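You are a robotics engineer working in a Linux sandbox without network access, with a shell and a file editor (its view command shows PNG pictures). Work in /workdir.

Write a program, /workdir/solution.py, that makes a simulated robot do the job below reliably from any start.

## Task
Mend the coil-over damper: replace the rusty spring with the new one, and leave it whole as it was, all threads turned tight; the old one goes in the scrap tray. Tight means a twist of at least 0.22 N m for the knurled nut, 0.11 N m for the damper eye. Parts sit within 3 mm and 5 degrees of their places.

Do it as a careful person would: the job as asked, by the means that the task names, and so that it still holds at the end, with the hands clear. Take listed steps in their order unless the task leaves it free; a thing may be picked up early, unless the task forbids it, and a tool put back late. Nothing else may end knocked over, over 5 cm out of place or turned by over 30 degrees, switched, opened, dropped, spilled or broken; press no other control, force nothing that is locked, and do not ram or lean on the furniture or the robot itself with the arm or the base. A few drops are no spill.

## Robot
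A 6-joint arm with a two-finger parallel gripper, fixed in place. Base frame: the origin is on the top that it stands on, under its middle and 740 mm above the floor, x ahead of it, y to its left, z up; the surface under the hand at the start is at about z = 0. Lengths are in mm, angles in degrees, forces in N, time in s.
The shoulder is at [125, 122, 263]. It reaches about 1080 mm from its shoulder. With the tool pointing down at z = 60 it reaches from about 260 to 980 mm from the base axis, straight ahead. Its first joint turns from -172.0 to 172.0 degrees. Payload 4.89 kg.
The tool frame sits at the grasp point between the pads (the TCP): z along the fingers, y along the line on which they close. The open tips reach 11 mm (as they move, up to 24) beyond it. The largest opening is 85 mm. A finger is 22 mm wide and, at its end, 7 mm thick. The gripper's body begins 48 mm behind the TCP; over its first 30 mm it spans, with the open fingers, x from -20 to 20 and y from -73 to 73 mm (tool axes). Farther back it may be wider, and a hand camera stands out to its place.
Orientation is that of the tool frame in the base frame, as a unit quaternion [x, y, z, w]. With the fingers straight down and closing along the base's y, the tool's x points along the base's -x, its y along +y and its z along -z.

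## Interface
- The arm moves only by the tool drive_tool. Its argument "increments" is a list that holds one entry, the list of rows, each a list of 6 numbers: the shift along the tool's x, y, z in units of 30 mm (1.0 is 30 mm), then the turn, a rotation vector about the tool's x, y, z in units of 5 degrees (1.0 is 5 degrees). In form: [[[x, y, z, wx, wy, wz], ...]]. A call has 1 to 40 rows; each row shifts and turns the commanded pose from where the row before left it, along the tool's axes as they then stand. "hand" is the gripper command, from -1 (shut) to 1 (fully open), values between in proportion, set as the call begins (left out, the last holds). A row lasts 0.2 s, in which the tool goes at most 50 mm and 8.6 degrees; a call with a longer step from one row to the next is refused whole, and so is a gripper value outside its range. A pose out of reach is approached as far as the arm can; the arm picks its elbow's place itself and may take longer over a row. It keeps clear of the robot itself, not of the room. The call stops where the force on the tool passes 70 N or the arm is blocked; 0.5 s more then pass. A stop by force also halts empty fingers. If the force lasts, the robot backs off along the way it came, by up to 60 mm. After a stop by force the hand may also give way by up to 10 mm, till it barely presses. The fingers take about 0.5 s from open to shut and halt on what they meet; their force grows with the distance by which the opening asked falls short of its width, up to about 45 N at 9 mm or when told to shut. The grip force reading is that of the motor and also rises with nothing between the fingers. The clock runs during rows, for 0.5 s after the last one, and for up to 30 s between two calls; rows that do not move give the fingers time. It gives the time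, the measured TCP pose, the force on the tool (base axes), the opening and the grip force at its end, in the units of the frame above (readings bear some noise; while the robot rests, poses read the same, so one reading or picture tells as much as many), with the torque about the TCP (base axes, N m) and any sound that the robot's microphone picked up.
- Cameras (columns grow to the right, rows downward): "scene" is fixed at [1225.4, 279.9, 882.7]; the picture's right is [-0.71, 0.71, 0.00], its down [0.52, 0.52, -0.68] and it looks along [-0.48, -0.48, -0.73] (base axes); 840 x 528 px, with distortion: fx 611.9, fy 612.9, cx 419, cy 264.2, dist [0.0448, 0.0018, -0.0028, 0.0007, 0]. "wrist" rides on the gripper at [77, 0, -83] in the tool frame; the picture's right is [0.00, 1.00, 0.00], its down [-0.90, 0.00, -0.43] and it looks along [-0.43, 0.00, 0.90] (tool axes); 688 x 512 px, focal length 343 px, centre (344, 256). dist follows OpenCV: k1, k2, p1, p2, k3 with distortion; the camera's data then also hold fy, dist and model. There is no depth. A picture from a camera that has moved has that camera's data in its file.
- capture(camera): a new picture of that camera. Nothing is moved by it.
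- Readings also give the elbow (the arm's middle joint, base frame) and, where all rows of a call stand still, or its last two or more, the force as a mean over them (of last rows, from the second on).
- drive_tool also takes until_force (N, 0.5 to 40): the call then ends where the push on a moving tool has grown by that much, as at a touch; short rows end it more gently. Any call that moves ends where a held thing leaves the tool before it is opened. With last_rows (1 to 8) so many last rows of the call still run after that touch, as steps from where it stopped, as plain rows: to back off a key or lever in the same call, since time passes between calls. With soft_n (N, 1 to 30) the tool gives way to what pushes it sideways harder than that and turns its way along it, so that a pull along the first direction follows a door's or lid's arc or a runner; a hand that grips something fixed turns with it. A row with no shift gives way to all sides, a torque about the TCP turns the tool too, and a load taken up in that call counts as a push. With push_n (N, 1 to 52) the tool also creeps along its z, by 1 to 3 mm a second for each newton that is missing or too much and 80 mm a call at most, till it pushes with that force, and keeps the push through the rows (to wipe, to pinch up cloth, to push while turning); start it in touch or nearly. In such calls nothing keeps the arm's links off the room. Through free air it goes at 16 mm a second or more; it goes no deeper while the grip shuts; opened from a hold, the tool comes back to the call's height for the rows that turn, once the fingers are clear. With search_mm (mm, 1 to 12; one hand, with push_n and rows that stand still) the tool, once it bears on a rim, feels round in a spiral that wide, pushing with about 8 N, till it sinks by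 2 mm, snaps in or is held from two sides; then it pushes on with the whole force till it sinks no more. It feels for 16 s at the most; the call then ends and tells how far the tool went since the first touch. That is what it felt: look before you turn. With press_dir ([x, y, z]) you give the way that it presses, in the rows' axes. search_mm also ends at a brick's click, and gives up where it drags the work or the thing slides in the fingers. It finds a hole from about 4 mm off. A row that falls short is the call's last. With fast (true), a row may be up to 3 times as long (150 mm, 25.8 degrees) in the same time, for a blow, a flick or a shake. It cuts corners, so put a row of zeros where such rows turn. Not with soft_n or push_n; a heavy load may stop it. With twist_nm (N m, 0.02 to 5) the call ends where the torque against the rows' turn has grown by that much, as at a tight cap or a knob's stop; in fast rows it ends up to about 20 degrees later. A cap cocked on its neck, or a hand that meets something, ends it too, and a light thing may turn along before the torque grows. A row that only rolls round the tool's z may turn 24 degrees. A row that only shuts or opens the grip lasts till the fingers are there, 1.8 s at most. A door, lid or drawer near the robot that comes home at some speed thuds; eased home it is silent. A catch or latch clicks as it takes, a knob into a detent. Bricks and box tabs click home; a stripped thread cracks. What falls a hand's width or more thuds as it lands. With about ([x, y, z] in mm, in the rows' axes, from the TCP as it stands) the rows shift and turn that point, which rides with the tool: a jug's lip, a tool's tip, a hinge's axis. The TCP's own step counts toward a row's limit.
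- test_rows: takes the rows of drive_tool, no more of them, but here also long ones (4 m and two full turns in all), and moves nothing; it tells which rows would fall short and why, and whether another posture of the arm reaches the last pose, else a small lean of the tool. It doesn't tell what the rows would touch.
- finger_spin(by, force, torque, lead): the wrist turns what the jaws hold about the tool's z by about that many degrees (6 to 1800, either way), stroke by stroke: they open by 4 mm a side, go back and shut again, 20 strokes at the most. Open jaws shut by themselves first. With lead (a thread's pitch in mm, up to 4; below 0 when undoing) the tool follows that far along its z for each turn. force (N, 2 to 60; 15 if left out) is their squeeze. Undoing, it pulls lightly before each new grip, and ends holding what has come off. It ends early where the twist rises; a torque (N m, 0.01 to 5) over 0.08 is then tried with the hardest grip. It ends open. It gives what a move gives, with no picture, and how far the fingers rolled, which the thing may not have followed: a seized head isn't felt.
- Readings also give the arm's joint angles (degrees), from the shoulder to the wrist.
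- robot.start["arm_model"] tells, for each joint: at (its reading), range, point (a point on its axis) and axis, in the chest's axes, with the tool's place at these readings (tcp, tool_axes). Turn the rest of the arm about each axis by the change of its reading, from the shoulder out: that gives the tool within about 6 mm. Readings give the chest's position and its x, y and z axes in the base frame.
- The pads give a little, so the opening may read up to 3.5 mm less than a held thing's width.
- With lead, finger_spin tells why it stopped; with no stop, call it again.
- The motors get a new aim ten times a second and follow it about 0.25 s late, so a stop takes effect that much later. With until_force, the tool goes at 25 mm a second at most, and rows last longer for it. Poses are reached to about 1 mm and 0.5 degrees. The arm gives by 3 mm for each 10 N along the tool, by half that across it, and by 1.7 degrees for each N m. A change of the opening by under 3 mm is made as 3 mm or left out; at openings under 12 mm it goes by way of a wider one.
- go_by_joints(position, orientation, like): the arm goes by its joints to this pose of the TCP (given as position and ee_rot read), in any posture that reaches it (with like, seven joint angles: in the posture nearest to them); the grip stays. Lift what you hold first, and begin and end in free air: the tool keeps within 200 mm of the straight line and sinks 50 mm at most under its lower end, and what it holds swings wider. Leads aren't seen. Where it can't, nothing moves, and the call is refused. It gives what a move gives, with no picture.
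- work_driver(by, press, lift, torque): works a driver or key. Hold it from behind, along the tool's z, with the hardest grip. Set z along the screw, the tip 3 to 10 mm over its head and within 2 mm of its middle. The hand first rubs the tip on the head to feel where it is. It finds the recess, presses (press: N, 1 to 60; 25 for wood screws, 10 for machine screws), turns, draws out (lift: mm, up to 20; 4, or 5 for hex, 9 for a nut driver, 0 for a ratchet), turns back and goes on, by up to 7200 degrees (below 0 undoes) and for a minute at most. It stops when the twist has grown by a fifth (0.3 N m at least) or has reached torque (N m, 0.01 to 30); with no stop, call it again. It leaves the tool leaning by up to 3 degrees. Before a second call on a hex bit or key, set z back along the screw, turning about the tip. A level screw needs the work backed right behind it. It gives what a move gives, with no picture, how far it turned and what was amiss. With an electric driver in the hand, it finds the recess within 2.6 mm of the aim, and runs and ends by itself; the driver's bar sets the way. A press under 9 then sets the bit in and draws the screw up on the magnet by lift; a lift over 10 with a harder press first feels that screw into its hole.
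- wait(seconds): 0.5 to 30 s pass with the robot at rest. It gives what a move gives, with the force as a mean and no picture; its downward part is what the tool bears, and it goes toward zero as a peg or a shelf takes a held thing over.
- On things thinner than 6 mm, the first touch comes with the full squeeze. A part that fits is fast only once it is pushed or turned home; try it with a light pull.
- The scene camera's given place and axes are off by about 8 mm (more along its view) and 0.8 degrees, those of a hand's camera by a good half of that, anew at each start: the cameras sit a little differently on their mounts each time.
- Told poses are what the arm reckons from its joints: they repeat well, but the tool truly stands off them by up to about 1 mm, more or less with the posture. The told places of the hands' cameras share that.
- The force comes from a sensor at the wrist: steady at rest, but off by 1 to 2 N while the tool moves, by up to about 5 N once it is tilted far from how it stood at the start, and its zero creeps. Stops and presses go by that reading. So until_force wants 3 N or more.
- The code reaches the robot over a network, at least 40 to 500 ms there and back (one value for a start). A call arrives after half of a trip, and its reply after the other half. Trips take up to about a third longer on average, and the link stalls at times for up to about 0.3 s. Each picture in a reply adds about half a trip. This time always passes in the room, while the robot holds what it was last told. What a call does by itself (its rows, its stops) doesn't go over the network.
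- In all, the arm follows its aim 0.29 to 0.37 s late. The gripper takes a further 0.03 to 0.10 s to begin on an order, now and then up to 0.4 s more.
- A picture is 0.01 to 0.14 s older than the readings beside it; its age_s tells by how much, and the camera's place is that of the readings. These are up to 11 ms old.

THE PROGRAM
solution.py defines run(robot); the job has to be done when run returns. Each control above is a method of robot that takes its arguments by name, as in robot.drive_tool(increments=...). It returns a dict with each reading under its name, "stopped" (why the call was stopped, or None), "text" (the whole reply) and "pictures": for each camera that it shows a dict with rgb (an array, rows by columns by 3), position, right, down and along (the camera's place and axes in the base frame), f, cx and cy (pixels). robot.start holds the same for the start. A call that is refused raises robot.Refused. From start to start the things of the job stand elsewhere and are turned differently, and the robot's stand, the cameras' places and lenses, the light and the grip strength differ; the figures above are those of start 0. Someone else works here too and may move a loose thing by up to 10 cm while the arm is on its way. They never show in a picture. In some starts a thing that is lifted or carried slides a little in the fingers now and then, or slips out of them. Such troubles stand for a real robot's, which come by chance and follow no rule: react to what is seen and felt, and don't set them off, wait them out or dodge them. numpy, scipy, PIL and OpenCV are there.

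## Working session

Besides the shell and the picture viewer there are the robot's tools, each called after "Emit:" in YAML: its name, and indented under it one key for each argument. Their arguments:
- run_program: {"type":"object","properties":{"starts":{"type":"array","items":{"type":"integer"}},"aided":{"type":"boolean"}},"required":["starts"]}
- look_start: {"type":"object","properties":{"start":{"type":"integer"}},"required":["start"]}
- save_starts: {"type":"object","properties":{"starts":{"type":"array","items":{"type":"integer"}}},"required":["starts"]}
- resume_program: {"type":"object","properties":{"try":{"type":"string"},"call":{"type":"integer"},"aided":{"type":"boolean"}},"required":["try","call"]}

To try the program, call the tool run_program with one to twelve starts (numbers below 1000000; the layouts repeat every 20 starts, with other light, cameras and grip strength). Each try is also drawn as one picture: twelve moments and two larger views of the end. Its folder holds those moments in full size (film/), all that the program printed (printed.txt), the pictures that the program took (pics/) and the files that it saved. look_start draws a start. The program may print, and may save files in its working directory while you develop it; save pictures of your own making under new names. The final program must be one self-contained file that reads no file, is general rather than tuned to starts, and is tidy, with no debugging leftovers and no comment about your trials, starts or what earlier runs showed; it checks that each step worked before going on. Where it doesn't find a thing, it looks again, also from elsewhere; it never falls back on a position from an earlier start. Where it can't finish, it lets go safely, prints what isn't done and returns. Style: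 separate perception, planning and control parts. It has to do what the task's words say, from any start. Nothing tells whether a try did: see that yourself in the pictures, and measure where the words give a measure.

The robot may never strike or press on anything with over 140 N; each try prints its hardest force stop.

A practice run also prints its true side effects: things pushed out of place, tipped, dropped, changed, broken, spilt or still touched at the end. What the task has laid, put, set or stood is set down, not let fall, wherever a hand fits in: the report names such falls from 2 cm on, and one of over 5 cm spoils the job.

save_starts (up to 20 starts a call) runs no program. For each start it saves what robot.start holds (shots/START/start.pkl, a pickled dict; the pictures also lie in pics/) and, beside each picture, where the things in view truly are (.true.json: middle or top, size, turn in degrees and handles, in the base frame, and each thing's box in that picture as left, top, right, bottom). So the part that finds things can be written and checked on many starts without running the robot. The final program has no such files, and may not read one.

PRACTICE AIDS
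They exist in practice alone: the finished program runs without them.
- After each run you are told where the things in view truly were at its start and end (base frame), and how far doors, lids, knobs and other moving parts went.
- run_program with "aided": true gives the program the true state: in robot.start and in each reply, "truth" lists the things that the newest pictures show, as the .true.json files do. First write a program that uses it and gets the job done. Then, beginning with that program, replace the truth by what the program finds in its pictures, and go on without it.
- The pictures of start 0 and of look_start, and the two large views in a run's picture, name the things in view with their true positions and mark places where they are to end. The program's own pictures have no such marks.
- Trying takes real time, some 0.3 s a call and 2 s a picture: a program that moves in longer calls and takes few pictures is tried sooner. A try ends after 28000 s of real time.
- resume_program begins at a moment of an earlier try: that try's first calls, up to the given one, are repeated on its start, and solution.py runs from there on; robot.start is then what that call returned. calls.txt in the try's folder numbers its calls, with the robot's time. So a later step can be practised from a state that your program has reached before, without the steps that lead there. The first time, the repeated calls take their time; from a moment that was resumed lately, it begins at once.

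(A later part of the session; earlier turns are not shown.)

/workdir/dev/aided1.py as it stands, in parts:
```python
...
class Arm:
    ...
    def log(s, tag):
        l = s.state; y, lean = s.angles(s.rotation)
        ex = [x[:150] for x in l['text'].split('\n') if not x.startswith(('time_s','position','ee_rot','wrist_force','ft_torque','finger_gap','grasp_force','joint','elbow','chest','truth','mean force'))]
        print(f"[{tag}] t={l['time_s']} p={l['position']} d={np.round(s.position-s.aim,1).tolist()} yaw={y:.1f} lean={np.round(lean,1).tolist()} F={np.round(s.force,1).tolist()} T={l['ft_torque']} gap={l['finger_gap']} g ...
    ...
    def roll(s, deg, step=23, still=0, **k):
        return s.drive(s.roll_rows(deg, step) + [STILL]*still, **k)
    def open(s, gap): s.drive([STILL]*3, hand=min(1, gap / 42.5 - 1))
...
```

View /workdir/pics/m.png

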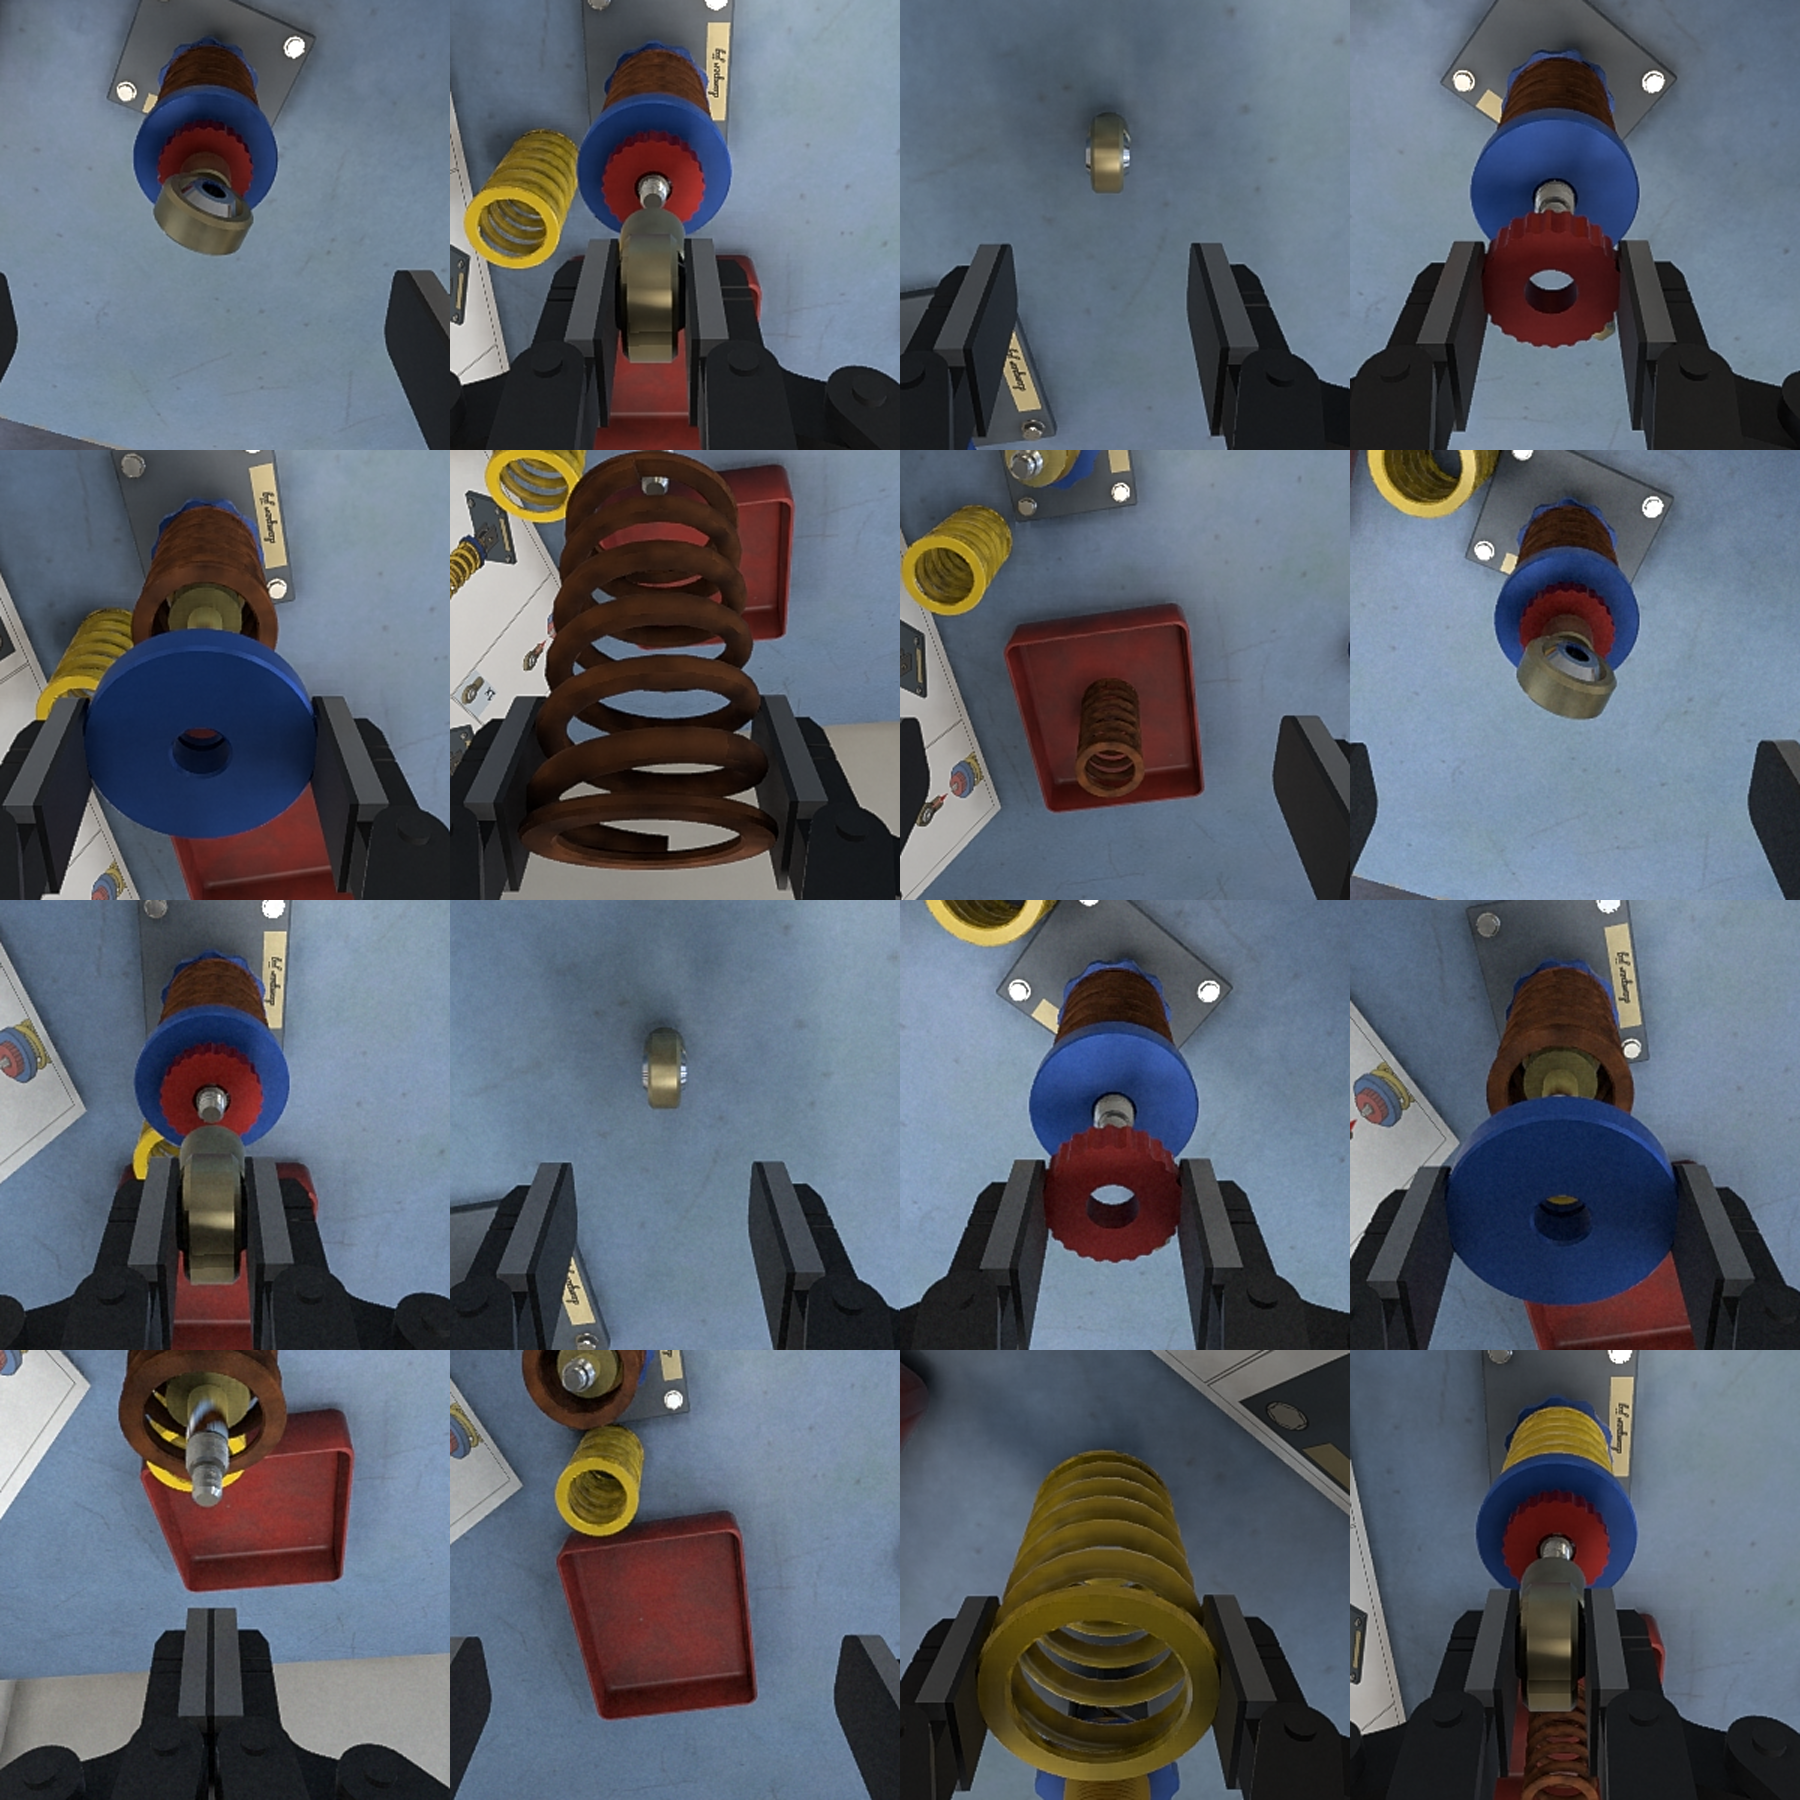

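```bash
cd /workdir; for s in 1 8 15; do echo == $s; grep -E "TRUE (carry|lifted|gripped|over rod|free)|STOP" runs/009_start$s/printed.txt | cut -c1-170 | sed 's/   TRUE //'; done
```

```text
== 1
free eye [810.0, -155.0, 201.0] yaw -180.0 tilt 0 rel [-0.1, -0.3, -21.0] gap 16.1 gf 37.0 t 92.4
lifted eye [811.0, -155.0, 221.0] yaw -180.0 tilt 0 rel [0.8, -0.3, -21.0] gap 16.1 gf 37.0 t 94.3
carry eye [690.0, -45.0, 220.0] yaw 169.0 tilt 0 rel [0.0, -0.2, -21.2] gap 16.1 gf 37.2 t 97.0
carry eye [691.0, -45.0, 28.0] yaw 169.0 tilt 0 rel [0.5, 0.1, -21.0] gap 16.1 gf 36.7 t 99.7
free nut [810.0, -155.0, 179.0] yaw 53.0 tilt 0 rel [0.0, 0.0, -19.9] gap 32.9 gf 36.7 t 196.4
lifted nut [810.0, -155.0, 206.0] yaw 53.0 tilt 0 rel [-0.2, -0.3, -19.6] gap 32.9 gf 37.1 t 198.7
carry nut [770.0, 15.0, 205.0] yaw -86.0 tilt 0 rel [-0.1, -0.2, -20.3] gap 32.9 gf 36.9 t 203.6
carry nut [770.0, 15.0, 13.0] yaw -86.0 tilt 0 rel [0.0, 0.4, -20.3] gap 32.9 gf 36.5 t 206.4
free ret [810.0, -155.0, 154.0] yaw -180.0 tilt 0 rel [0.1, 0.0, -18.7] gap 52.8 gf 36.3 t 219.5
lifted ret [810.0, -155.0, 208.0] yaw -179.0 tilt 0 rel [0.2, -0.1, -18.5] gap 52.8 gf 36.4 t 222.8
carry ret [681.0, 45.0, 208.0] yaw -179.0 tilt 0 rel [0.4, -0.7, -18.6] gap 52.8 gf 36.4 t 226.1
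carry ret [680.0, 45.0, 16.0] yaw -179.0 tilt 0 rel [-0.2, -0.7, -18.4] gap 52.8 gf 36.6 t 228.8
carry old [809.0, -155.0, 242.0] yaw -179.0 tilt 0 rel [0.1, 0.2, -33.0] gap 49.6 gf 36.0 t 246.3
carry old [900.0, -155.0, 237.0] yaw -179.0 tilt 0 rel [0.4, -0.1, -33.2] gap 49.6 gf 36.6 t 248.4
carry old [1030.0, -155.0, 118.0] yaw -179.0 tilt 0 rel [0.1, 0.0, -33.1] gap 49.6 gf 36.1 t 251.1
gripped new [873.0, -232.0, 45.0] yaw 86.0 tilt 0 rel [0.0, -0.1, -41.5] gap 49.2 gf 36.5 t 272.1
carry new [873.0, -232.0, 75.0] yaw 86.0 tilt 0 rel [0.5, -0.2, -41.5] gap 49.2 gf 37.1 t 273.8
carry new [873.0, -232.0, 245.0] yaw 86.0 tilt 0 rel [-0.1, -0.1, -41.5] gap 49.2 gf 36.2 t 276.4
carry new [810.0, -155.0, 245.0] yaw 86.0 tilt 0 rel [0.3, -0.2, -41.2] gap 49.2 gf 36.8 t 278.4
over rod new [810.0, -155.0, 237.0] yaw 86.0 tilt 0 rel [0.4, -0.5, -41.2] gap 49.2 gf 36.1 t 279.5
gripped ret [680.0, 44.0, 8.0] yaw -177.0 tilt 0 rel [1.0, -0.2, -19.6] gap 52.4 gf 36.5 t 301.6
carry ret [681.0, 45.0, 38.0] yaw -177.0 tilt 0 rel [1.6, -0.1, -19.0] gap 52.4 gf 36.1 t 303.2
carry ret [681.0, 44.0, 208.0] yaw -177.0 tilt 0 rel [1.5, -0.8, -19.4] gap 52.4 gf 36.3 t 305.9
carry ret [810.0, -156.0, 207.0] yaw -177.0 tilt 0 rel [0.7, -0.7, -19.1] gap 52.4 gf 37.3 t 309.0
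over rod ret [811.0, -155.0, 200.0] yaw -177.0 tilt 0 rel [1.1, -0.7, -19.0] gap 52.4 gf 36.6 t 310.1
gripped nut [770.0, 14.0, 5.0] yaw -86.0 tilt 0 rel [0.1, -0.4, -20.5] gap 32.9 gf 36.8 t 325.2
carry nut [770.0, 14.0, 34.0] yaw -86.0 tilt 0 rel [0.1, -0.6, -20.9] gap 32.9 gf 36.6 t 326.9
carry nut [770.0, 14.0, 204.0] yaw -86.0 tilt 0 rel [0.0, -0.2, -21.1] gap 32.9 gf 37.3 t 329.7
carry nut [810.0, -155.0, 208.0] yaw 53.0 tilt 0 rel [0.1, -0.2, -16.9] gap 32.9 gf 37.2 t 334.6
over rod nut [810.0, -155.0, 200.0] yaw 53.0 tilt 0 rel [0.1, 0.0, -16.4] gap 32.9 gf 36.6 t 335.7
gripped eye [691.0, -45.0, 21.0] yaw 169.0 tilt 0 rel [-0.1, -0.3, -21.5] gap 16.1 gf 37.0 t 436.3
carry eye [691.0, -45.0, 51.0] yaw 169.0 tilt 0 rel [0.2, -0.4, -21.0] gap 16.1 gf 36.6 t 437.9
carry eye [691.0, -45.0, 221.0] yaw 169.0 tilt 0 rel [0.5, 0.0, -21.3] gap 16.1 gf 36.6 t 440.6
carry eye [810.0, -155.0, 221.0] yaw -180.0 tilt 0 rel [0.2, -0.1, -20.5] gap 16.1 gf 36.9 t 443.1
over rod eye [810.0, -156.0, 213.0] yaw -180.0 tilt 0 rel [-0.2, -0.6, -20.6] gap 16.1 gf 36.6 t 444.3
== 8
free eye [463.0, -682.0, 202.0] yaw -45.0 tilt 0 rel [-0.5, -0.1, -20.6] gap 15.8 gf 31.4 t 100.5
lifted eye [463.0, -682.0, 222.0] yaw -45.0 tilt 0 rel [-0.6, 0.1, -20.2] gap 15.8 gf 31.7 t 102.4
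carry eye [456.0, -520.0, 222.0] yaw -56.0 tilt 0 rel [0.5, -0.8, -20.2] gap 15.8 gf 32.1 t 105.1
carry eye [457.0, -520.0, 29.0] yaw -56.0 tilt 0 rel [0.1, -0.5, -20.6] gap 15.8 gf 31.4 t 107.8
free nut [463.0, -682.0, 179.0] yaw 8.0 tilt 0 rel [-0.1, 0.3, -20.2] gap 32.8 gf 31.7 t 204.3
lifted nut [463.0, -682.0, 206.0] yaw 8.0 tilt 0 rel [-0.3, 0.0, -20.0] gap 32.8 gf 31.7 t 206.7
carry nut [555.0, -533.0, 212.0] yaw -131.0 tilt 0 rel [0.2, -0.1, -13.3] gap 32.8 gf 31.6 t 211.5
carry nut [554.0, -533.0, 19.0] yaw -131.0 tilt 0 rel [-0.1, 0.0, -14.3] gap 32.8 gf 31.6 t 214.2
free ret [463.0, -683.0, 154.0] yaw 136.0 tilt 0 rel [0.0, -0.4, -18.7] gap 52.9 gf 31.6 t 229.7
lifted ret [463.0, -682.0, 208.0] yaw 136.0 tilt 0 rel [0.1, 0.4, -19.0] gap 52.9 gf 32.0 t 233.1
carry ret [513.0, -449.0, 207.0] yaw 139.0 tilt 0 rel [0.5, -0.1, -18.9] gap 52.6 gf 29.9 t 236.4
carry ret [512.0, -449.0, 16.0] yaw 139.0 tilt 0 rel [-0.5, 0.2, -18.7] gap 52.6 gf 29.9 t 239.1
carry old [464.0, -682.0, 241.0] yaw 135.0 tilt 0 rel [0.6, -0.6, -33.8] gap 49.7 gf 31.7 t 256.6
carry old [527.0, -746.0, 237.0] yaw 135.0 tilt 0 rel [0.2, -0.4, -33.4] gap 49.7 gf 31.0 t 258.7
carry old [619.0, -838.0, 117.0] yaw 135.0 tilt 0 rel [0.1, -0.1, -33.5] gap 49.7 gf 31.5 t 261.4
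gripped new [265.0, -484.0, 45.0] yaw -49.0 tilt 0 rel [-0.6, 1.2, -41.1] gap 50.0 gf 31.3 t 280.2
carry new [265.0, -484.0, 75.0] yaw -49.0 tilt 0 rel [-0.5, 0.6, -40.8] gap 50.0 gf 31.3 t 281.9
[!!STOP] t=283.4 p=[265.5, -484.8, 199.3] d=[0.0, 0.0, 0.0] yaw=-55.9 lean=[-0.1, -0.4] F=[0.1, -0.3, -0.6] T=[0.02, 0.02, -0.02] gap=0.0 gf=23.9 ['stopped in row 4: the 
carry new [202.0, -542.0, 25.0] yaw -44.0 tilt 90 rel [-63.5, -57.2, -174.3] gap 0.0 gf 23.9 t 283.4
carry new [145.0, -487.0, 25.0] yaw 136.0 tilt 90 rel [-317.6, 194.7, -261.1] gap 0.0 gf 23.5 t 286.9
over rod new [158.0, -499.0, 25.0] yaw 136.0 tilt 90 rel [-305.0, 183.1, -253.3] gap 0.0 gf 23.6 t 288.1
gripped ret [512.0, -449.0, 8.0] yaw 139.0 tilt 0 rel [-0.2, 0.1, -19.0] gap 51.8 gf 32.0 t 304.7
carry ret [512.0, -449.0, 38.0] yaw 139.0 tilt 0 rel [-0.3, 0.0, -18.3] gap 51.8 gf 31.8 t 306.4
carry ret [512.0, -449.0, 208.0] yaw 139.0 tilt 0 rel [0.3, 0.0, -19.0] gap 51.8 gf 31.7 t 309.0
carry ret [463.0, -682.0, 208.0] yaw 139.0 tilt 0 rel [0.4, -0.4, -18.7] gap 51.8 gf 31.6 t 312.1
over rod ret [463.0, -682.0, 200.0] yaw 139.0 tilt 0 rel [0.6, 0.0, -18.9] gap 51.8 gf 31.7 t 313.3
gripped nut [554.0, -533.0, 5.0] yaw -131.0 tilt 0 rel [0.6, -0.7, -18.5] gap 32.8 gf 32.1 t 328.1
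carry nut [554.0, -534.0, 35.0] yaw -131.0 tilt 0 rel [0.6, -1.1, -18.5] gap 32.8 gf 32.0 t 329.8
carry nut [554.0, -534.0, 205.0] yaw -131.0 tilt 0 rel [0.2, -1.4, -18.3] gap 32.8 gf 31.3 t 332.4
carry nut [463.0, -681.0, 204.0] yaw 8.0 tilt 0 rel [-0.5, 0.9, -18.8] gap 32.8 gf 31.6 t 337.1
over rod nut [464.0, -681.0, 197.0] yaw 8.0 tilt 0 rel [0.5, 1.1, -18.8] gap 32.8 gf 32.0 t 338.3
gripped eye [456.0, -521.0, 21.0] yaw -56.0 tilt 0 rel [-0.1, -0.7, -21.3] gap 15.8 gf 31.6 t 442.4
carry eye [456.0, -521.0, 51.0] yaw -56.0 tilt 0 rel [0.0, -1.1, -21.1] gap 15.8 gf 31.8 t 444.1
carry eye [456.0, -520.0, 221.0] yaw -56.0 tilt 0 rel [-0.3, -0.1, -21.3] gap 15.8 gf 31.3 t 446.7
carry eye [463.0, -683.0, 219.0] yaw -45.0 tilt 4 rel [0.3, -1.1, -23.5] gap 15.8 gf 31.8 t 449.3
over rod eye [463.0, -682.0, 211.0] yaw -45.0 tilt 4 rel [0.5, -0.1, -23.1] gap 15.8 gf 31.7 t 450.4
== 15
free eye [811.0, -154.0, 202.0] yaw 0.0 tilt 1 rel [0.5, 1.1, -20.2] gap 15.8 gf 38.8 t 112.2
lifted eye [811.0, -154.0, 222.0] yaw 0.0 tilt 1 rel [0.5, 1.2, -20.3] gap 15.8 gf 38.0 t 114.4
carry eye [690.0, -44.0, 222.0] yaw -11.0 tilt 0 rel [0.0, 0.9, -20.0] gap 15.8 gf 38.7 t 117.5
carry eye [691.0, -45.0, 29.0] yaw -11.0 tilt 0 rel [0.5, 0.2, -20.4] gap 15.8 gf 39.0 t 120.5
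free nut [810.0, -155.0, 179.0] yaw 53.0 tilt 0 rel [0.3, 0.7, -20.7] gap 32.8 gf 39.4 t 223.8
lifted nut [810.0, -155.0, 205.0] yaw 53.0 tilt 0 rel [0.0, 0.6, -20.6] gap 32.8 gf 39.0 t 226.3
carry nut [770.0, 16.0, 205.0] yaw -86.0 tilt 0 rel [-0.3, 1.2, -20.7] gap 32.8 gf 38.4 t 231.7
carry nut [770.0, 15.0, 13.0] yaw -86.0 tilt 0 rel [-0.3, 0.6, -21.3] gap 32.8 gf 39.1 t 234.6
free ret [810.0, -155.0, 154.0] yaw -179.0 tilt 0 rel [-0.5, 0.7, -19.1] gap 52.9 gf 38.9 t 249.4
lifted ret [810.0, -154.0, 207.0] yaw -177.0 tilt 0 rel [-0.2, 0.8, -19.4] gap 52.6 gf 37.1 t 252.9
carry ret [680.0, 45.0, 207.0] yaw -177.0 tilt 0 rel [-0.5, 0.3, -19.1] gap 52.6 gf 37.2 t 256.6
carry ret [681.0, 45.0, 15.0] yaw -177.0 tilt 0 rel [-0.2, 0.2, -19.3] gap 52.6 gf 36.4 t 259.5
[!!STOP] t=278.6 p=[810.0, -154.8, 235.3] d=[0.0, 0.0, 0.0] yaw=-8.6 lean=[29.8, -4.3] F=[-0.5, -1.7, -1.4] T=[0.16, -0.16, 0.14] gap=0.0 gf=31.3 ['stopped in row 5: the 
carry old [810.0, -157.0, 107.0] yaw -176.0 tilt 0 rel [0.0, -2.2, -128.3] gap 0.0 gf 31.3 t 278.6
carry old [810.0, -157.0, 107.0] yaw -176.0 tilt 0 rel [-90.1, -2.0, -163.3] gap 0.0 gf 31.7 t 281.0
carry old [810.0, -157.0, 107.0] yaw -176.0 tilt 0 rel [-219.9, -1.9, -43.1] gap 0.0 gf 31.1 t 284.0
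gripped new [890.0, -173.0, 45.0] yaw 107.0 tilt 0 rel [-0.5, 1.4, -41.0] gap 49.3 gf 38.9 t 310.2
carry new [890.0, -173.0, 75.0] yaw 107.0 tilt 0 rel [-0.6, 1.2, -40.9] gap 49.3 gf 38.4 t 312.4
carry new [890.0, -173.0, 244.0] yaw 107.0 tilt 0 rel [-0.5, 1.4, -41.4] gap 49.3 gf 38.4 t 315.5
carry new [809.0, -154.0, 245.0] yaw 107.0 tilt 0 rel [-0.7, 0.8, -41.1] gap 49.3 gf 39.0 t 317.6
over rod new [809.0, -154.0, 237.0] yaw 107.0 tilt 0 rel [-1.0, 1.0, -40.7] gap 49.3 gf 38.9 t 319.0
gripped ret [715.0, 66.0, 8.0] yaw -168.0 tilt 0 rel [33.7, 21.5, -19.2] gap 0.0 gf 31.6 t 339.4
carry ret [715.0, 66.0, 8.0] yaw -168.0 tilt 0 rel [33.8, 21.3, -49.1] gap 0.0 gf 31.0 t 341.5
carry ret [715.0, 66.0, 8.0] yaw -168.0 tilt 0 rel [34.3, 20.9, -219.1] gap 0.0 gf 31.3 t 344.5
[!!STOP] t=347.3 p=[782.3, -97.8, 255.0] d=[0.0, 0.0, 0.0] yaw=-10.1 lean=[1.5, 1.4] F=[1.3, 1.2, 6.0] T=[0.17, -0.11, 0.06] gap=0.0 gf=0.2 ['stops so far: 1, the hardest
carry ret [715.0, 66.0, 8.0] yaw -168.0 tilt 0 rel [-67.3, 163.8, -247.0] gap 0.0 gf 0.2 t 347.3
[!!STOP] t=348.8 p=[802.1, -130.8, 265.6] d=[0.0, 0.0, 0.0] yaw=-10.1 lean=[2.2, 1.0] F=[-0.6, 0.8, 5.6] T=[0.15, -0.01, 0.01] gap=0.0 gf=0.2 ['stops so far: 2, the harde
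over rod ret [715.0, 66.0, 8.0] yaw -168.0 tilt 0 rel [-87.1, 196.8, -257.6] gap 0.0 gf 0.2 t 348.8
gripped nut [770.0, 16.0, 5.0] yaw -86.0 tilt 0 rel [0.2, 0.5, -20.7] gap 32.8 gf 38.8 t 364.3
carry nut [771.0, 16.0, 35.0] yaw -86.0 tilt 0 rel [1.0, 0.8, -20.6] gap 32.8 gf 38.7 t 366.4
carry nut [770.0, 16.0, 205.0] yaw -86.0 tilt 0 rel [-0.2, 0.8, -20.7] gap 32.8 gf 38.6 t 369.6
carry nut [808.0, -148.0, 207.0] yaw 53.0 tilt 3 rel [-0.4, 1.7, -18.8] gap 32.8 gf 38.3 t 374.5
over rod nut [808.0, -148.0, 207.0] yaw 53.0 tilt 5 rel [-0.8, 2.0, -17.9] gap 32.8 gf 38.2 t 375.8
gripped eye [691.0, -44.0, 21.0] yaw -11.0 tilt 1 rel [0.0, 0.8, -21.0] gap 15.8 gf 38.7 t 419.9
carry eye [691.0, -44.0, 51.0] yaw -11.0 tilt 1 rel [0.0, 1.0, -20.3] gap 15.8 gf 39.0 t 422.0
carry eye [691.0, -44.0, 221.0] yaw -11.0 tilt 0 rel [-0.1, 1.0, -21.2] gap 15.8 gf 38.4 t 425.1
carry eye [811.0, -154.0, 221.0] yaw 0.0 tilt 1 rel [0.9, 1.2, -21.1] gap 15.8 gf 39.0 t 427.8
over rod eye [811.0, -154.0, 213.0] yaw 0.0 tilt 1 rel [0.6, 1.2, -20.3] gap 15.8 gf 38.8 t 429.2
[!!STOP] t=511.0 p=[810.7, -156.3, 227.9] d=[0.0, 0.0, 0.0] yaw=-21.6 lean=[-0.2, -0.1] F=[0.5, -0.9, 0.6] T=[0.08, -0.07, 0.01] gap=0.0 gf=31.1 ['stops so far: 2, the ha
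```

```bash
cd /workdir; cat > dev/col2.py <<'E'
import pickle, json, numpy as np, glob, cv2, sys
def chroma(rgb):
    a=np.log(cv2.GaussianBlur(rgb.astype(np.float32),(0,0),0.8)+8)
    u=a[...,0]-a[...,1]; v=a[...,2]-a[...,1]
    m=(v-u>0.15)&(v-u<0.6)&(a[...,1]>4.2)
    u=u-np.median(u[m])-0.15; v=v-np.median(v[m])+0.15
    return u,v,a.mean(-1)-np.median(a.mean(-1)[m])
tiles=[]
for f in sys.argv[1:]:
    d=pickle.load(open(f,'rb')); pic=d['pic'] if 'pic' in d else d['pictures']['scene']
    u,v,l=chroma(pic['rgb'])
    H=np.zeros((500,500,3),np.float32); N=np.zeros((500,500),np.float32)
    iu=np.clip((u*125+200).astype(int),0,499); iv=np.clip((-v*125+170).astype(int),0,499)
    np.add.at(N,(iv,iu),1); np.add.at(H,(iv,iu),pic['rgb'].astype(np.float32))
    im=H/np.maximum(N,1)[...,None]; im=im/np.maximum(im.max(-1,keepdims=True),1)*255*np.clip(0.35+np.log1p(N)/4,0,1)[...,None]
    im=im.astype(np.uint8).copy()
    for r in (0.5,1,1.5): cv2.circle(im,(200,170),int(r*125),(90,90,90),1)
    for a in range(0,360,30): cv2.line(im,(200,170),(int(200+300*np.cos(np.radians(a))),int(170-300*np.sin(np.radians(a)))),(50,50,50),1)
    cv2.putText(im,f[-28:],(5,490),0,0.5,(255,255,255)); tiles.append(im)
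W=np.vstack([np.hstack(tiles[i:i+4]) for i in range(0,len(tiles),4)])
cv2.imwrite('pics/m.png',W[...,::-1])
E
python dev/col2.py runs/009_start{1,8,15,4}/007_cal.pkl runs/009_start{1,8,15,4}/013_over_eye.pkl shots/{3,8,17,5}/start.pkl runs/009_start{1,8,9,4}/024*.pkl
```

```text
(no output)
```

View /workdir/pics/m.png

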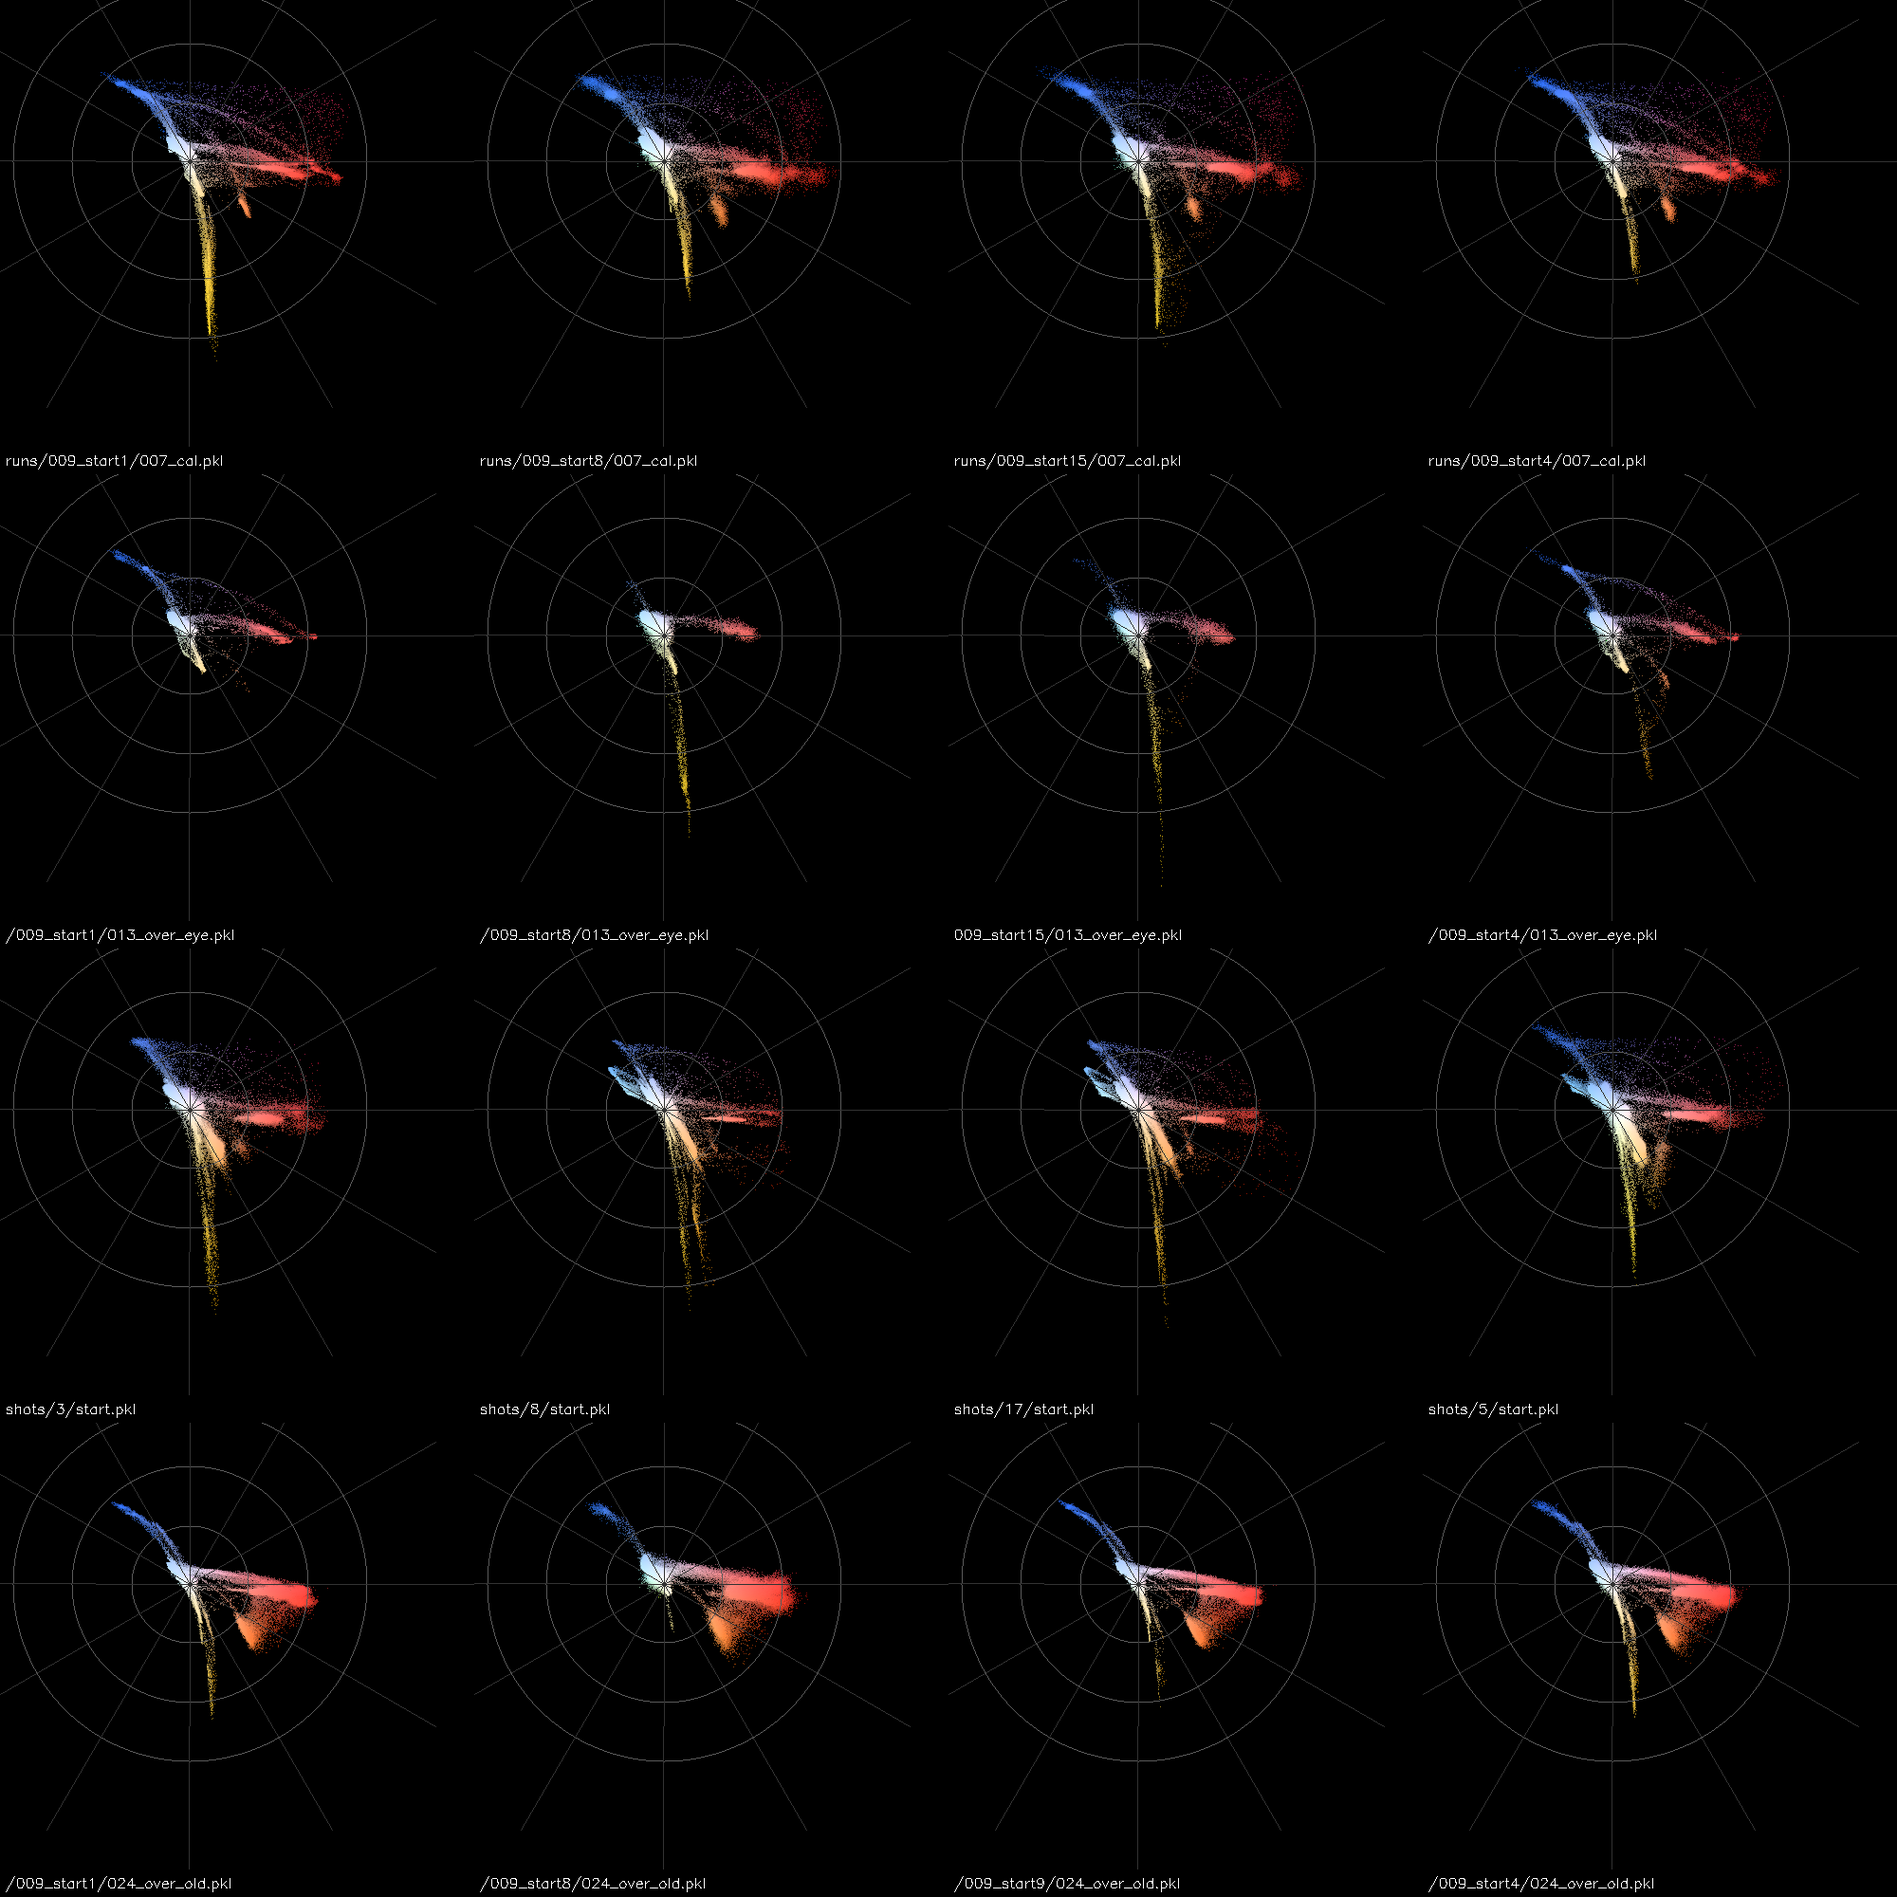

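```bash
cd /workdir; cat > dev/p1_geom.py <<'E'
import itertools
import math

import cv2
import numpy as np
from numpy.linalg import inv, norm
from scipy.optimize import least_squares
from scipy.spatial import ConvexHull
from scipy.spatial.transform import Rotation

# ======================================================================================
# Geometry. Poses are 4 x 4 matrices; lengths are in mm and angles in degrees.
# ======================================================================================


def frame(point=(0, 0, 0), turn=(0, 0, 0)):
    """The pose with this origin, turned by this rotation vector."""
    pose = np.eye(4)
    pose[:3, :3] = cv2.Rodrigues(np.radians(np.array(turn, float)))[0]
    pose[:3, 3] = point
    return pose


def spin(angle):
    return frame(turn=(0, 0, angle))


def pitch(angle):
    return frame(turn=(0, angle, 0))


def rise(height):
    return frame((0, 0, height))


def turn_of(pose):
    return Rotation.from_matrix(pose[:3, :3]).as_rotvec(degrees=True)


def apply(pose, points):
    return np.asarray(points) @ pose[:3, :3].T + pose[:3, 3]


def heading(vector):
    return math.degrees(math.atan2(vector[1], vector[0]))


def tilt(pose):
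    return math.degrees(math.acos(np.clip(pose[2, 2], -1, 1)))


def wrap(angle, period=360):
    return (angle + period / 2) % period - period / 2


def circle(count):
    angles = np.arange(count) * 2 * np.pi / count
    return np.stack([np.cos(angles), np.sin(angles)], 1)


def box(x, y, z):
    return np.array(list(itertools.product(x, y, z)), float)


def drum(radius, low, high, sides=40):
    return np.array([[*(radius * way), z] for z in (low, high) for way in circle(sides)])


class Solid:
    """A body made of convex pieces, each given by its corners."""

    def __init__(self, *pieces, colour=None):
        self.colour = colour
        self.pieces = [np.asarray(piece, float) for piece in pieces]
        self.corners = np.vstack(self.pieces)
        self.middle = (self.corners.min(0) + self.corners.max(0)) / 2
        self.planes = [np.unique(ConvexHull(piece).equations.round(4), axis=0) for piece in self.pieces]

    def distance(self, pose, points):
        """How far points lie outside the body at least; negative inside."""
        local = apply(inv(pose), points)
        return np.min([(local @ p[:, :3].T + p[:, 3]).max(-1) for p in self.planes], 0)

    def hides(self, pose, eye, points):
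        """Which of the lines from the eye to the points pass through the body."""
        eye, points = apply(inv(pose), eye), apply(inv(pose), points)
        hidden = np.zeros(len(points), bool)
        for planes in self.planes:
            speed = (points - eye) @ planes[:, :3].T + 1e-9
            when = -(planes[:, :3] @ eye + planes[:, 3]) / speed
            hidden |= np.where(speed < 0, when, 0).max(1) < np.where(speed > 0, when, 1).min(1).clip(max=1)
        return hidden
E
cat > dev/t_geom.py <<'E'
import pickle,glob,sys
exec(open('dev/p1_geom.py').read())
def tip_reach(gap):
    s = 0.63 - (85 - gap) / 114
    return 11.3 + 57 * (math.sqrt(1 - s*s) - 0.777)
exec(open('dev/p2_vision.py').read())
def load(f):
    d=pickle.load(open(f,'rb')); s=d['state']
    tool=frame(s['position'],Rotation.from_quat(s['ee_rot']).as_rotvec(degrees=True))
    T={t['name']:t for t in d['truth'] or []}
    return d['pic'],tool,s['finger_gap'],T
E
cat > dev/p2_vision.py <<'E'
# hue, least and greatest saturation of each colour, once the picture is balanced on the bench top
COLOURS = {'red': (-3, 0.35, 9), 'rust': (-42, 0.25, 1.1), 'yellow': (-82, 0.4, 9), 'brass': (-68, -0.06, 0.62),
           'blue': (135, 0.42, 9), 'bench': (135, 0.1, 0.42), 'white': (135, -0.25, 0.1)}
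BENCH_TINT = (-0.15, 0.15)


def ramp(value, width):
    return np.clip(0.5 + value / width, 0, 1)


def sample(image, pixels):
    """Image values at pixel places given as an array of rows x columns x 2."""
    pixels = np.clip(pixels, -1e4, 1e4).astype(np.float32)
    return cv2.remap(image, pixels, None, cv2.INTER_LINEAR, borderMode=cv2.BORDER_REPLICATE)


class View:
    """One picture, its camera, and the bodies (fingers) that ride in front of that camera."""

    def __init__(self, picture, screens=(), mount=np.eye(4)):
        self.told = np.eye(4)
        self.told[:3] = np.transpose([picture[key] for key in ('right', 'down', 'along', 'position')])
        self.pose = self.told @ mount
        self.screens = list(screens)
        self.focal = np.array([picture['f'], picture.get('fy', picture['f'])])
        self.centre = np.array([picture['cx'], picture['cy']])
        self.lens = picture.get('dist', np.zeros(5))
        self.rgb = cv2.GaussianBlur(picture['rgb'].astype(np.float32), (0, 0), 0.7)
        light = np.log(self.rgb + 8)
        tint = light[..., [0, 2]] - light[..., 1:2]
        bench = (np.abs(tint[..., 1] - tint[..., 0] - 0.38) < 0.23) & (self.rgb[..., 1] > 55)
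        if bench.mean() > 0.02:
            tint += BENCH_TINT - np.median(tint[bench], 0)
        self.tint = tint
        self.brightness = light[..., 1] - np.median(light[..., 1][bench] if bench.any() else light)
        self.shares = {}

    def share(self, colour):
        """How well each pixel has this colour, from 0 to 1."""
        if colour not in self.shares:
            hue, least, most = COLOURS[colour]
            along, across = np.moveaxis(self.tint @ spin(hue)[:2, :2].astype(np.float32), -1, 0)
            share = (ramp(along - least, 0.1 + 0.3 * abs(least)) * ramp(most - along, 0.1)
                     * ramp(0.12 + 0.2 * np.abs(along) - np.abs(across), 0.1))
            if colour in ('white', 'bench', 'brass'):
                share *= ramp(self.brightness + (0.1 if colour == 'white' else 0.9), 0.3)
            self.shares[colour] = share.astype(np.float32)
        return self.shares[colour]

    def project(self, points, camera=None):
        local = apply(inv(self.pose if camera is None else camera), points)
        flat = local[..., :2] / np.maximum(local[..., 2:], 1)
        k1, k2, p1, p2, _ = self.lens
        if k1:
            x, y = flat[..., 0], flat[..., 1]
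            r2 = np.minimum(x * x + y * y, 2)
            flat = flat * (1 + k1 * r2 + k2 * r2 * r2)[..., None] + np.stack(
                [2 * p1 * x * y + p2 * (r2 + 2 * x * x), 2 * p2 * x * y + p1 * (r2 + 2 * y * y)], -1)
        return flat * self.focal + self.centre

    def shows(self, points, screens=()):
        """Which points lie in the picture with nothing known in front of them."""
        pixels = self.project(points)
        seen = (np.abs(pixels - self.centre) < self.centre - 4).all(-1)
        for solid, pose in [*self.screens, *screens]:
            seen[seen] = ~solid.hides(pose, self.pose[:3, 3], points[seen])
        return seen


def outline(view, solid, pose, screens):
    """Visible points of a body's silhouette: in its own frame, in the picture, and their outward normals."""
    points, normals = [], []
    for index, piece in enumerate(solid.pieces):
        pixels = view.project(apply(pose, piece))
        ring = cv2.convexHull(pixels.astype(np.float32), returnPoints=False)[:, 0]
        lengths = norm(pixels[np.roll(ring, -1)] - pixels[ring], axis=1)
        ends = np.cumsum(lengths)
        steps = np.linspace(0, ends[-1], int(np.clip(ends[-1] / 3, 16, 160)), endpoint=False)
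        side = np.searchsorted(ends, steps, 'right')
        first, second = ring[side], np.roll(ring, -1)[side]
        part = (1 - (ends[side] - steps) / lengths[side])[:, None]
        found = piece[first] * (1 - part) + piece[second] * part
        normal = (pixels[second] - pixels[first])[:, ::-1] * (1, -1) / lengths[side, None]
        world, eye = apply(pose, found), view.pose[:3, 3]
        keep = view.shows(world + normal @ view.pose[:3, :2].T, screens)
        keep &= ~solid.hides(pose, eye, eye + 2 * (world + 0.7 * normal @ view.pose[:3, :2].T - eye))
        points.append(found[keep])
        normals.append(normal[keep])
    points = np.vstack(points)
    return points, view.project(apply(pose, points)), np.vstack(normals)


def find_edges(view, colour, pixels, normals, reach):
    """Along each normal, where the colour ends within reach (pixels), and how clear that edge is (0 to 1)."""
    offsets = np.arange(-reach - 3, reach + 3.1, 0.5)
    lines = pixels[:, None] + offsets[:, None] * normals[:, None]
    share, rgb = sample(view.share(colour), lines), sample(view.rgb, lines)
    total = np.cumsum(share, 1)
    drop = ((total[:, 4:-8] - total[:, :-12]) - (total[:, 11:-1] - total[:, 7:-5])) / 4
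    step = norm(rgb[:, 7:-5] - rgb[:, 5:-7], axis=-1)
    best = (drop.clip(0) * np.sqrt(step)).argmax(1)
    near = np.abs(np.arange(step.shape[1]) - best[:, None]) <= 2
    weights = (step * near) ** 3 + 1e-9
    return weights @ offsets[6:-6] / weights.sum(1), drop[np.arange(len(best)), best].clip(0)


def refine(views, model, spread, screens=(), reaches=(10, 6, 3, 2)):
    """Fit silhouettes to pictures.

    model(x) gives a list of (solid, pose) and the camera's mount, or None to keep it; x starts at 0 and
    is expected within spread. Returns x and the share of the outline that ends on a clear edge."""
    x, quality = np.zeros(len(spread)), 0.0
    for reach in reaches:
        bodies, mount = model(x)
        matches = []
        for view, (index, (solid, pose)) in itertools.product(views, enumerate(bodies)):
            if mount is not None:
                view.pose = view.told @ mount
            points, pixels, normals = outline(view, solid, pose, [*screens, *bodies[:index], *bodies[index + 1:]])
            if len(points):
                offsets, clear = find_edges(view, solid.colour, pixels, normals, reach)
                matches.append((view, index, points, normals, pixels + offsets[:, None] * normals, clear))
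        if not matches:
            return x, 0.0

        def misses(x):
            bodies, mount = model(x)
            return np.concatenate([((view.project(apply(bodies[index][1], points), None if mount is None else
                                                  view.told @ mount) - edges) * normals).sum(1)
                                   for view, index, points, normals, edges, _ in matches])

        clear = np.concatenate([match[-1] for match in matches])
        for _ in range(3):
            miss = misses(x)
            slopes = np.transpose([(misses(x + 1e-3 * step) - miss) / 1e-3 for step in np.diag(spread)])
            weights = 0.25 * clear ** 2 / (1 + (miss / (0.25 * reach)) ** 2)
            x = x - spread * np.linalg.solve((slopes.T * weights) @ slopes + np.eye(len(x)),
                                             (slopes.T * weights) @ miss + x / spread)
        quality = float(np.mean((np.abs(misses(x)) < 1.5) & (clear > 0.25)))
    return x, quality
E
cat > dev/t1.py <<'E'
exec(open('dev/t_geom.py').read())
import time
def fingers(gap):
    tip=tip_reach(gap)
    one=np.vstack([box((-11,11),(gap/2,gap/2+8),(tip-38,tip)), box((-13,13),(gap/2+4,gap/2+30),(tip-62,tip-36))])
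    return Solid(one, one*(1,-1,1))
NUT=Solid(drum(16.7,0,10),colour='red')
RET=Solid(np.vstack([drum(27,6.7,15.3),drum(26.3,6,16)]),drum(17,0,6),colour='blue')
ring=apply(frame((0,0,28),(90,0,0)),np.vstack([drum(14.5,-5,5),drum(13.5,-6,6)]))
EYE=Solid(drum(9,0,16),ring,colour='brass')
SPR=Solid(drum(25,0,91),colour='yellow')
TRAY=Solid(np.vstack([drum(8,0,36,16)+(x,y,0) for x in(-74,74) for y in(-59,59)]),colour='red')
def draw(view,bodies,screens=(),crop=None,scale=3):
    im=np.clip(view.rgb*1.3,0,255).astype(np.uint8); im=cv2.resize(im,None,fx=scale,fy=scale,interpolation=cv2.INTER_CUBIC)
    allp=[]
    for i,(s,p) in enumerate(bodies):
        pts,px,n=outline(view,s,p,[*screens,*bodies[:i],*bodies[i+1:]]); allp.append(px)
        for q in px: cv2.circle(im,tuple(int(round(c)) for c in (q+.5)*scale-.5),1,(0,255,0),-1)
    for s,p in view.screens:
        for piece in s.pieces:
            h=cv2.convexHull(((view.project(apply(p,piece))+.5)*scale).astype(np.int32)); cv2.polylines(im,[h],True,(255,0,255),1)
    if crop:
        c=np.vstack(allp); c=(c.min(0)+c.max(0))/2*scale; im=cv2.getRectSubPix(im,(crop,crop),(float(c[0]),float(c[1])))
    return im
def tile(ims,cols,out='pics/m.png'):
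    while len(ims)%cols: ims.append(ims[0]*0)
    cv2.imwrite(out,np.vstack([np.hstack(ims[i:i+cols]) for i in range(0,len(ims),cols)])[...,::-1])
def calib(run,verbose=True):
    L=[load(f) for f in sorted(glob.glob(run+'/*_cal.pkl'))]
    views=[View(p,[(fingers(g),t)]) for p,t,g,T in L]
    T=L[0][3]; c=np.array(T['damper eye']['centre'][:2]); yaw=T['damper eye']['yaw']
    base=frame((*c,0),(0,0,yaw))
    def model(x):
        b=base@frame((x[0],x[1],0))
        return [(RET,b@rise(146)),(NUT,b@rise(162)),(EYE,b@rise(173)@spin(x[2]))], frame(x[3:6],x[6:9])
    t=time.time()
    x,q=refine(views,model,np.array([5,5,10,4,4,4,.5,.5,.5]),reaches=(16,12,8,5,3,2,2))
    if verbose: print(run,np.round(x,2),round(q,2),round(time.time()-t,1))
    return views,model(x)
if __name__=='__main__':
    ims=[]
    for run in ['runs/008_start0']+[f'runs/009_start{i}' for i in (1,2,4,8,9,15)]:
        views,(b,m)=calib(run)
        if run[-1] in '18': ims+=[draw(v,b,crop=480) for v in views[1:]]
    tile(ims,4)
E
python dev/t1.py
```

```text
runs/008_start0 [-0.4   0.13 -0.38 -1.74  1.04 -3.29 -0.05 -0.32 -0.22] 0.85 0.4
runs/009_start1 [ 0.08  0.27 -0.29  3.2   3.34  0.83 -0.14  0.24  0.25] 0.83 0.4
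runs/009_start2 [-0.1   0.   -0.47  0.35 -1.86  2.46  0.2   0.13  0.14] 0.85 0.3
runs/009_start4 [-0.05 -0.03 -0.05 -4.43 -3.33 -6.39 -0.19  0.34  0.37] 0.85 0.3
runs/009_start8 [-0.34  0.06 -0.59  0.05 -1.91  3.98  0.06  0.44  0.27] 0.85 0.3
runs/009_start9 [-0.24 -0.72 -0.94  3.15  2.88 -8.68  0.05  0.09 -0.36] 0.84 0.3
runs/009_start15 [ 0.28  1.13 -0.14  0.61 -0.41  1.12  0.2   0.15  0.08] 0.81 0.3
```

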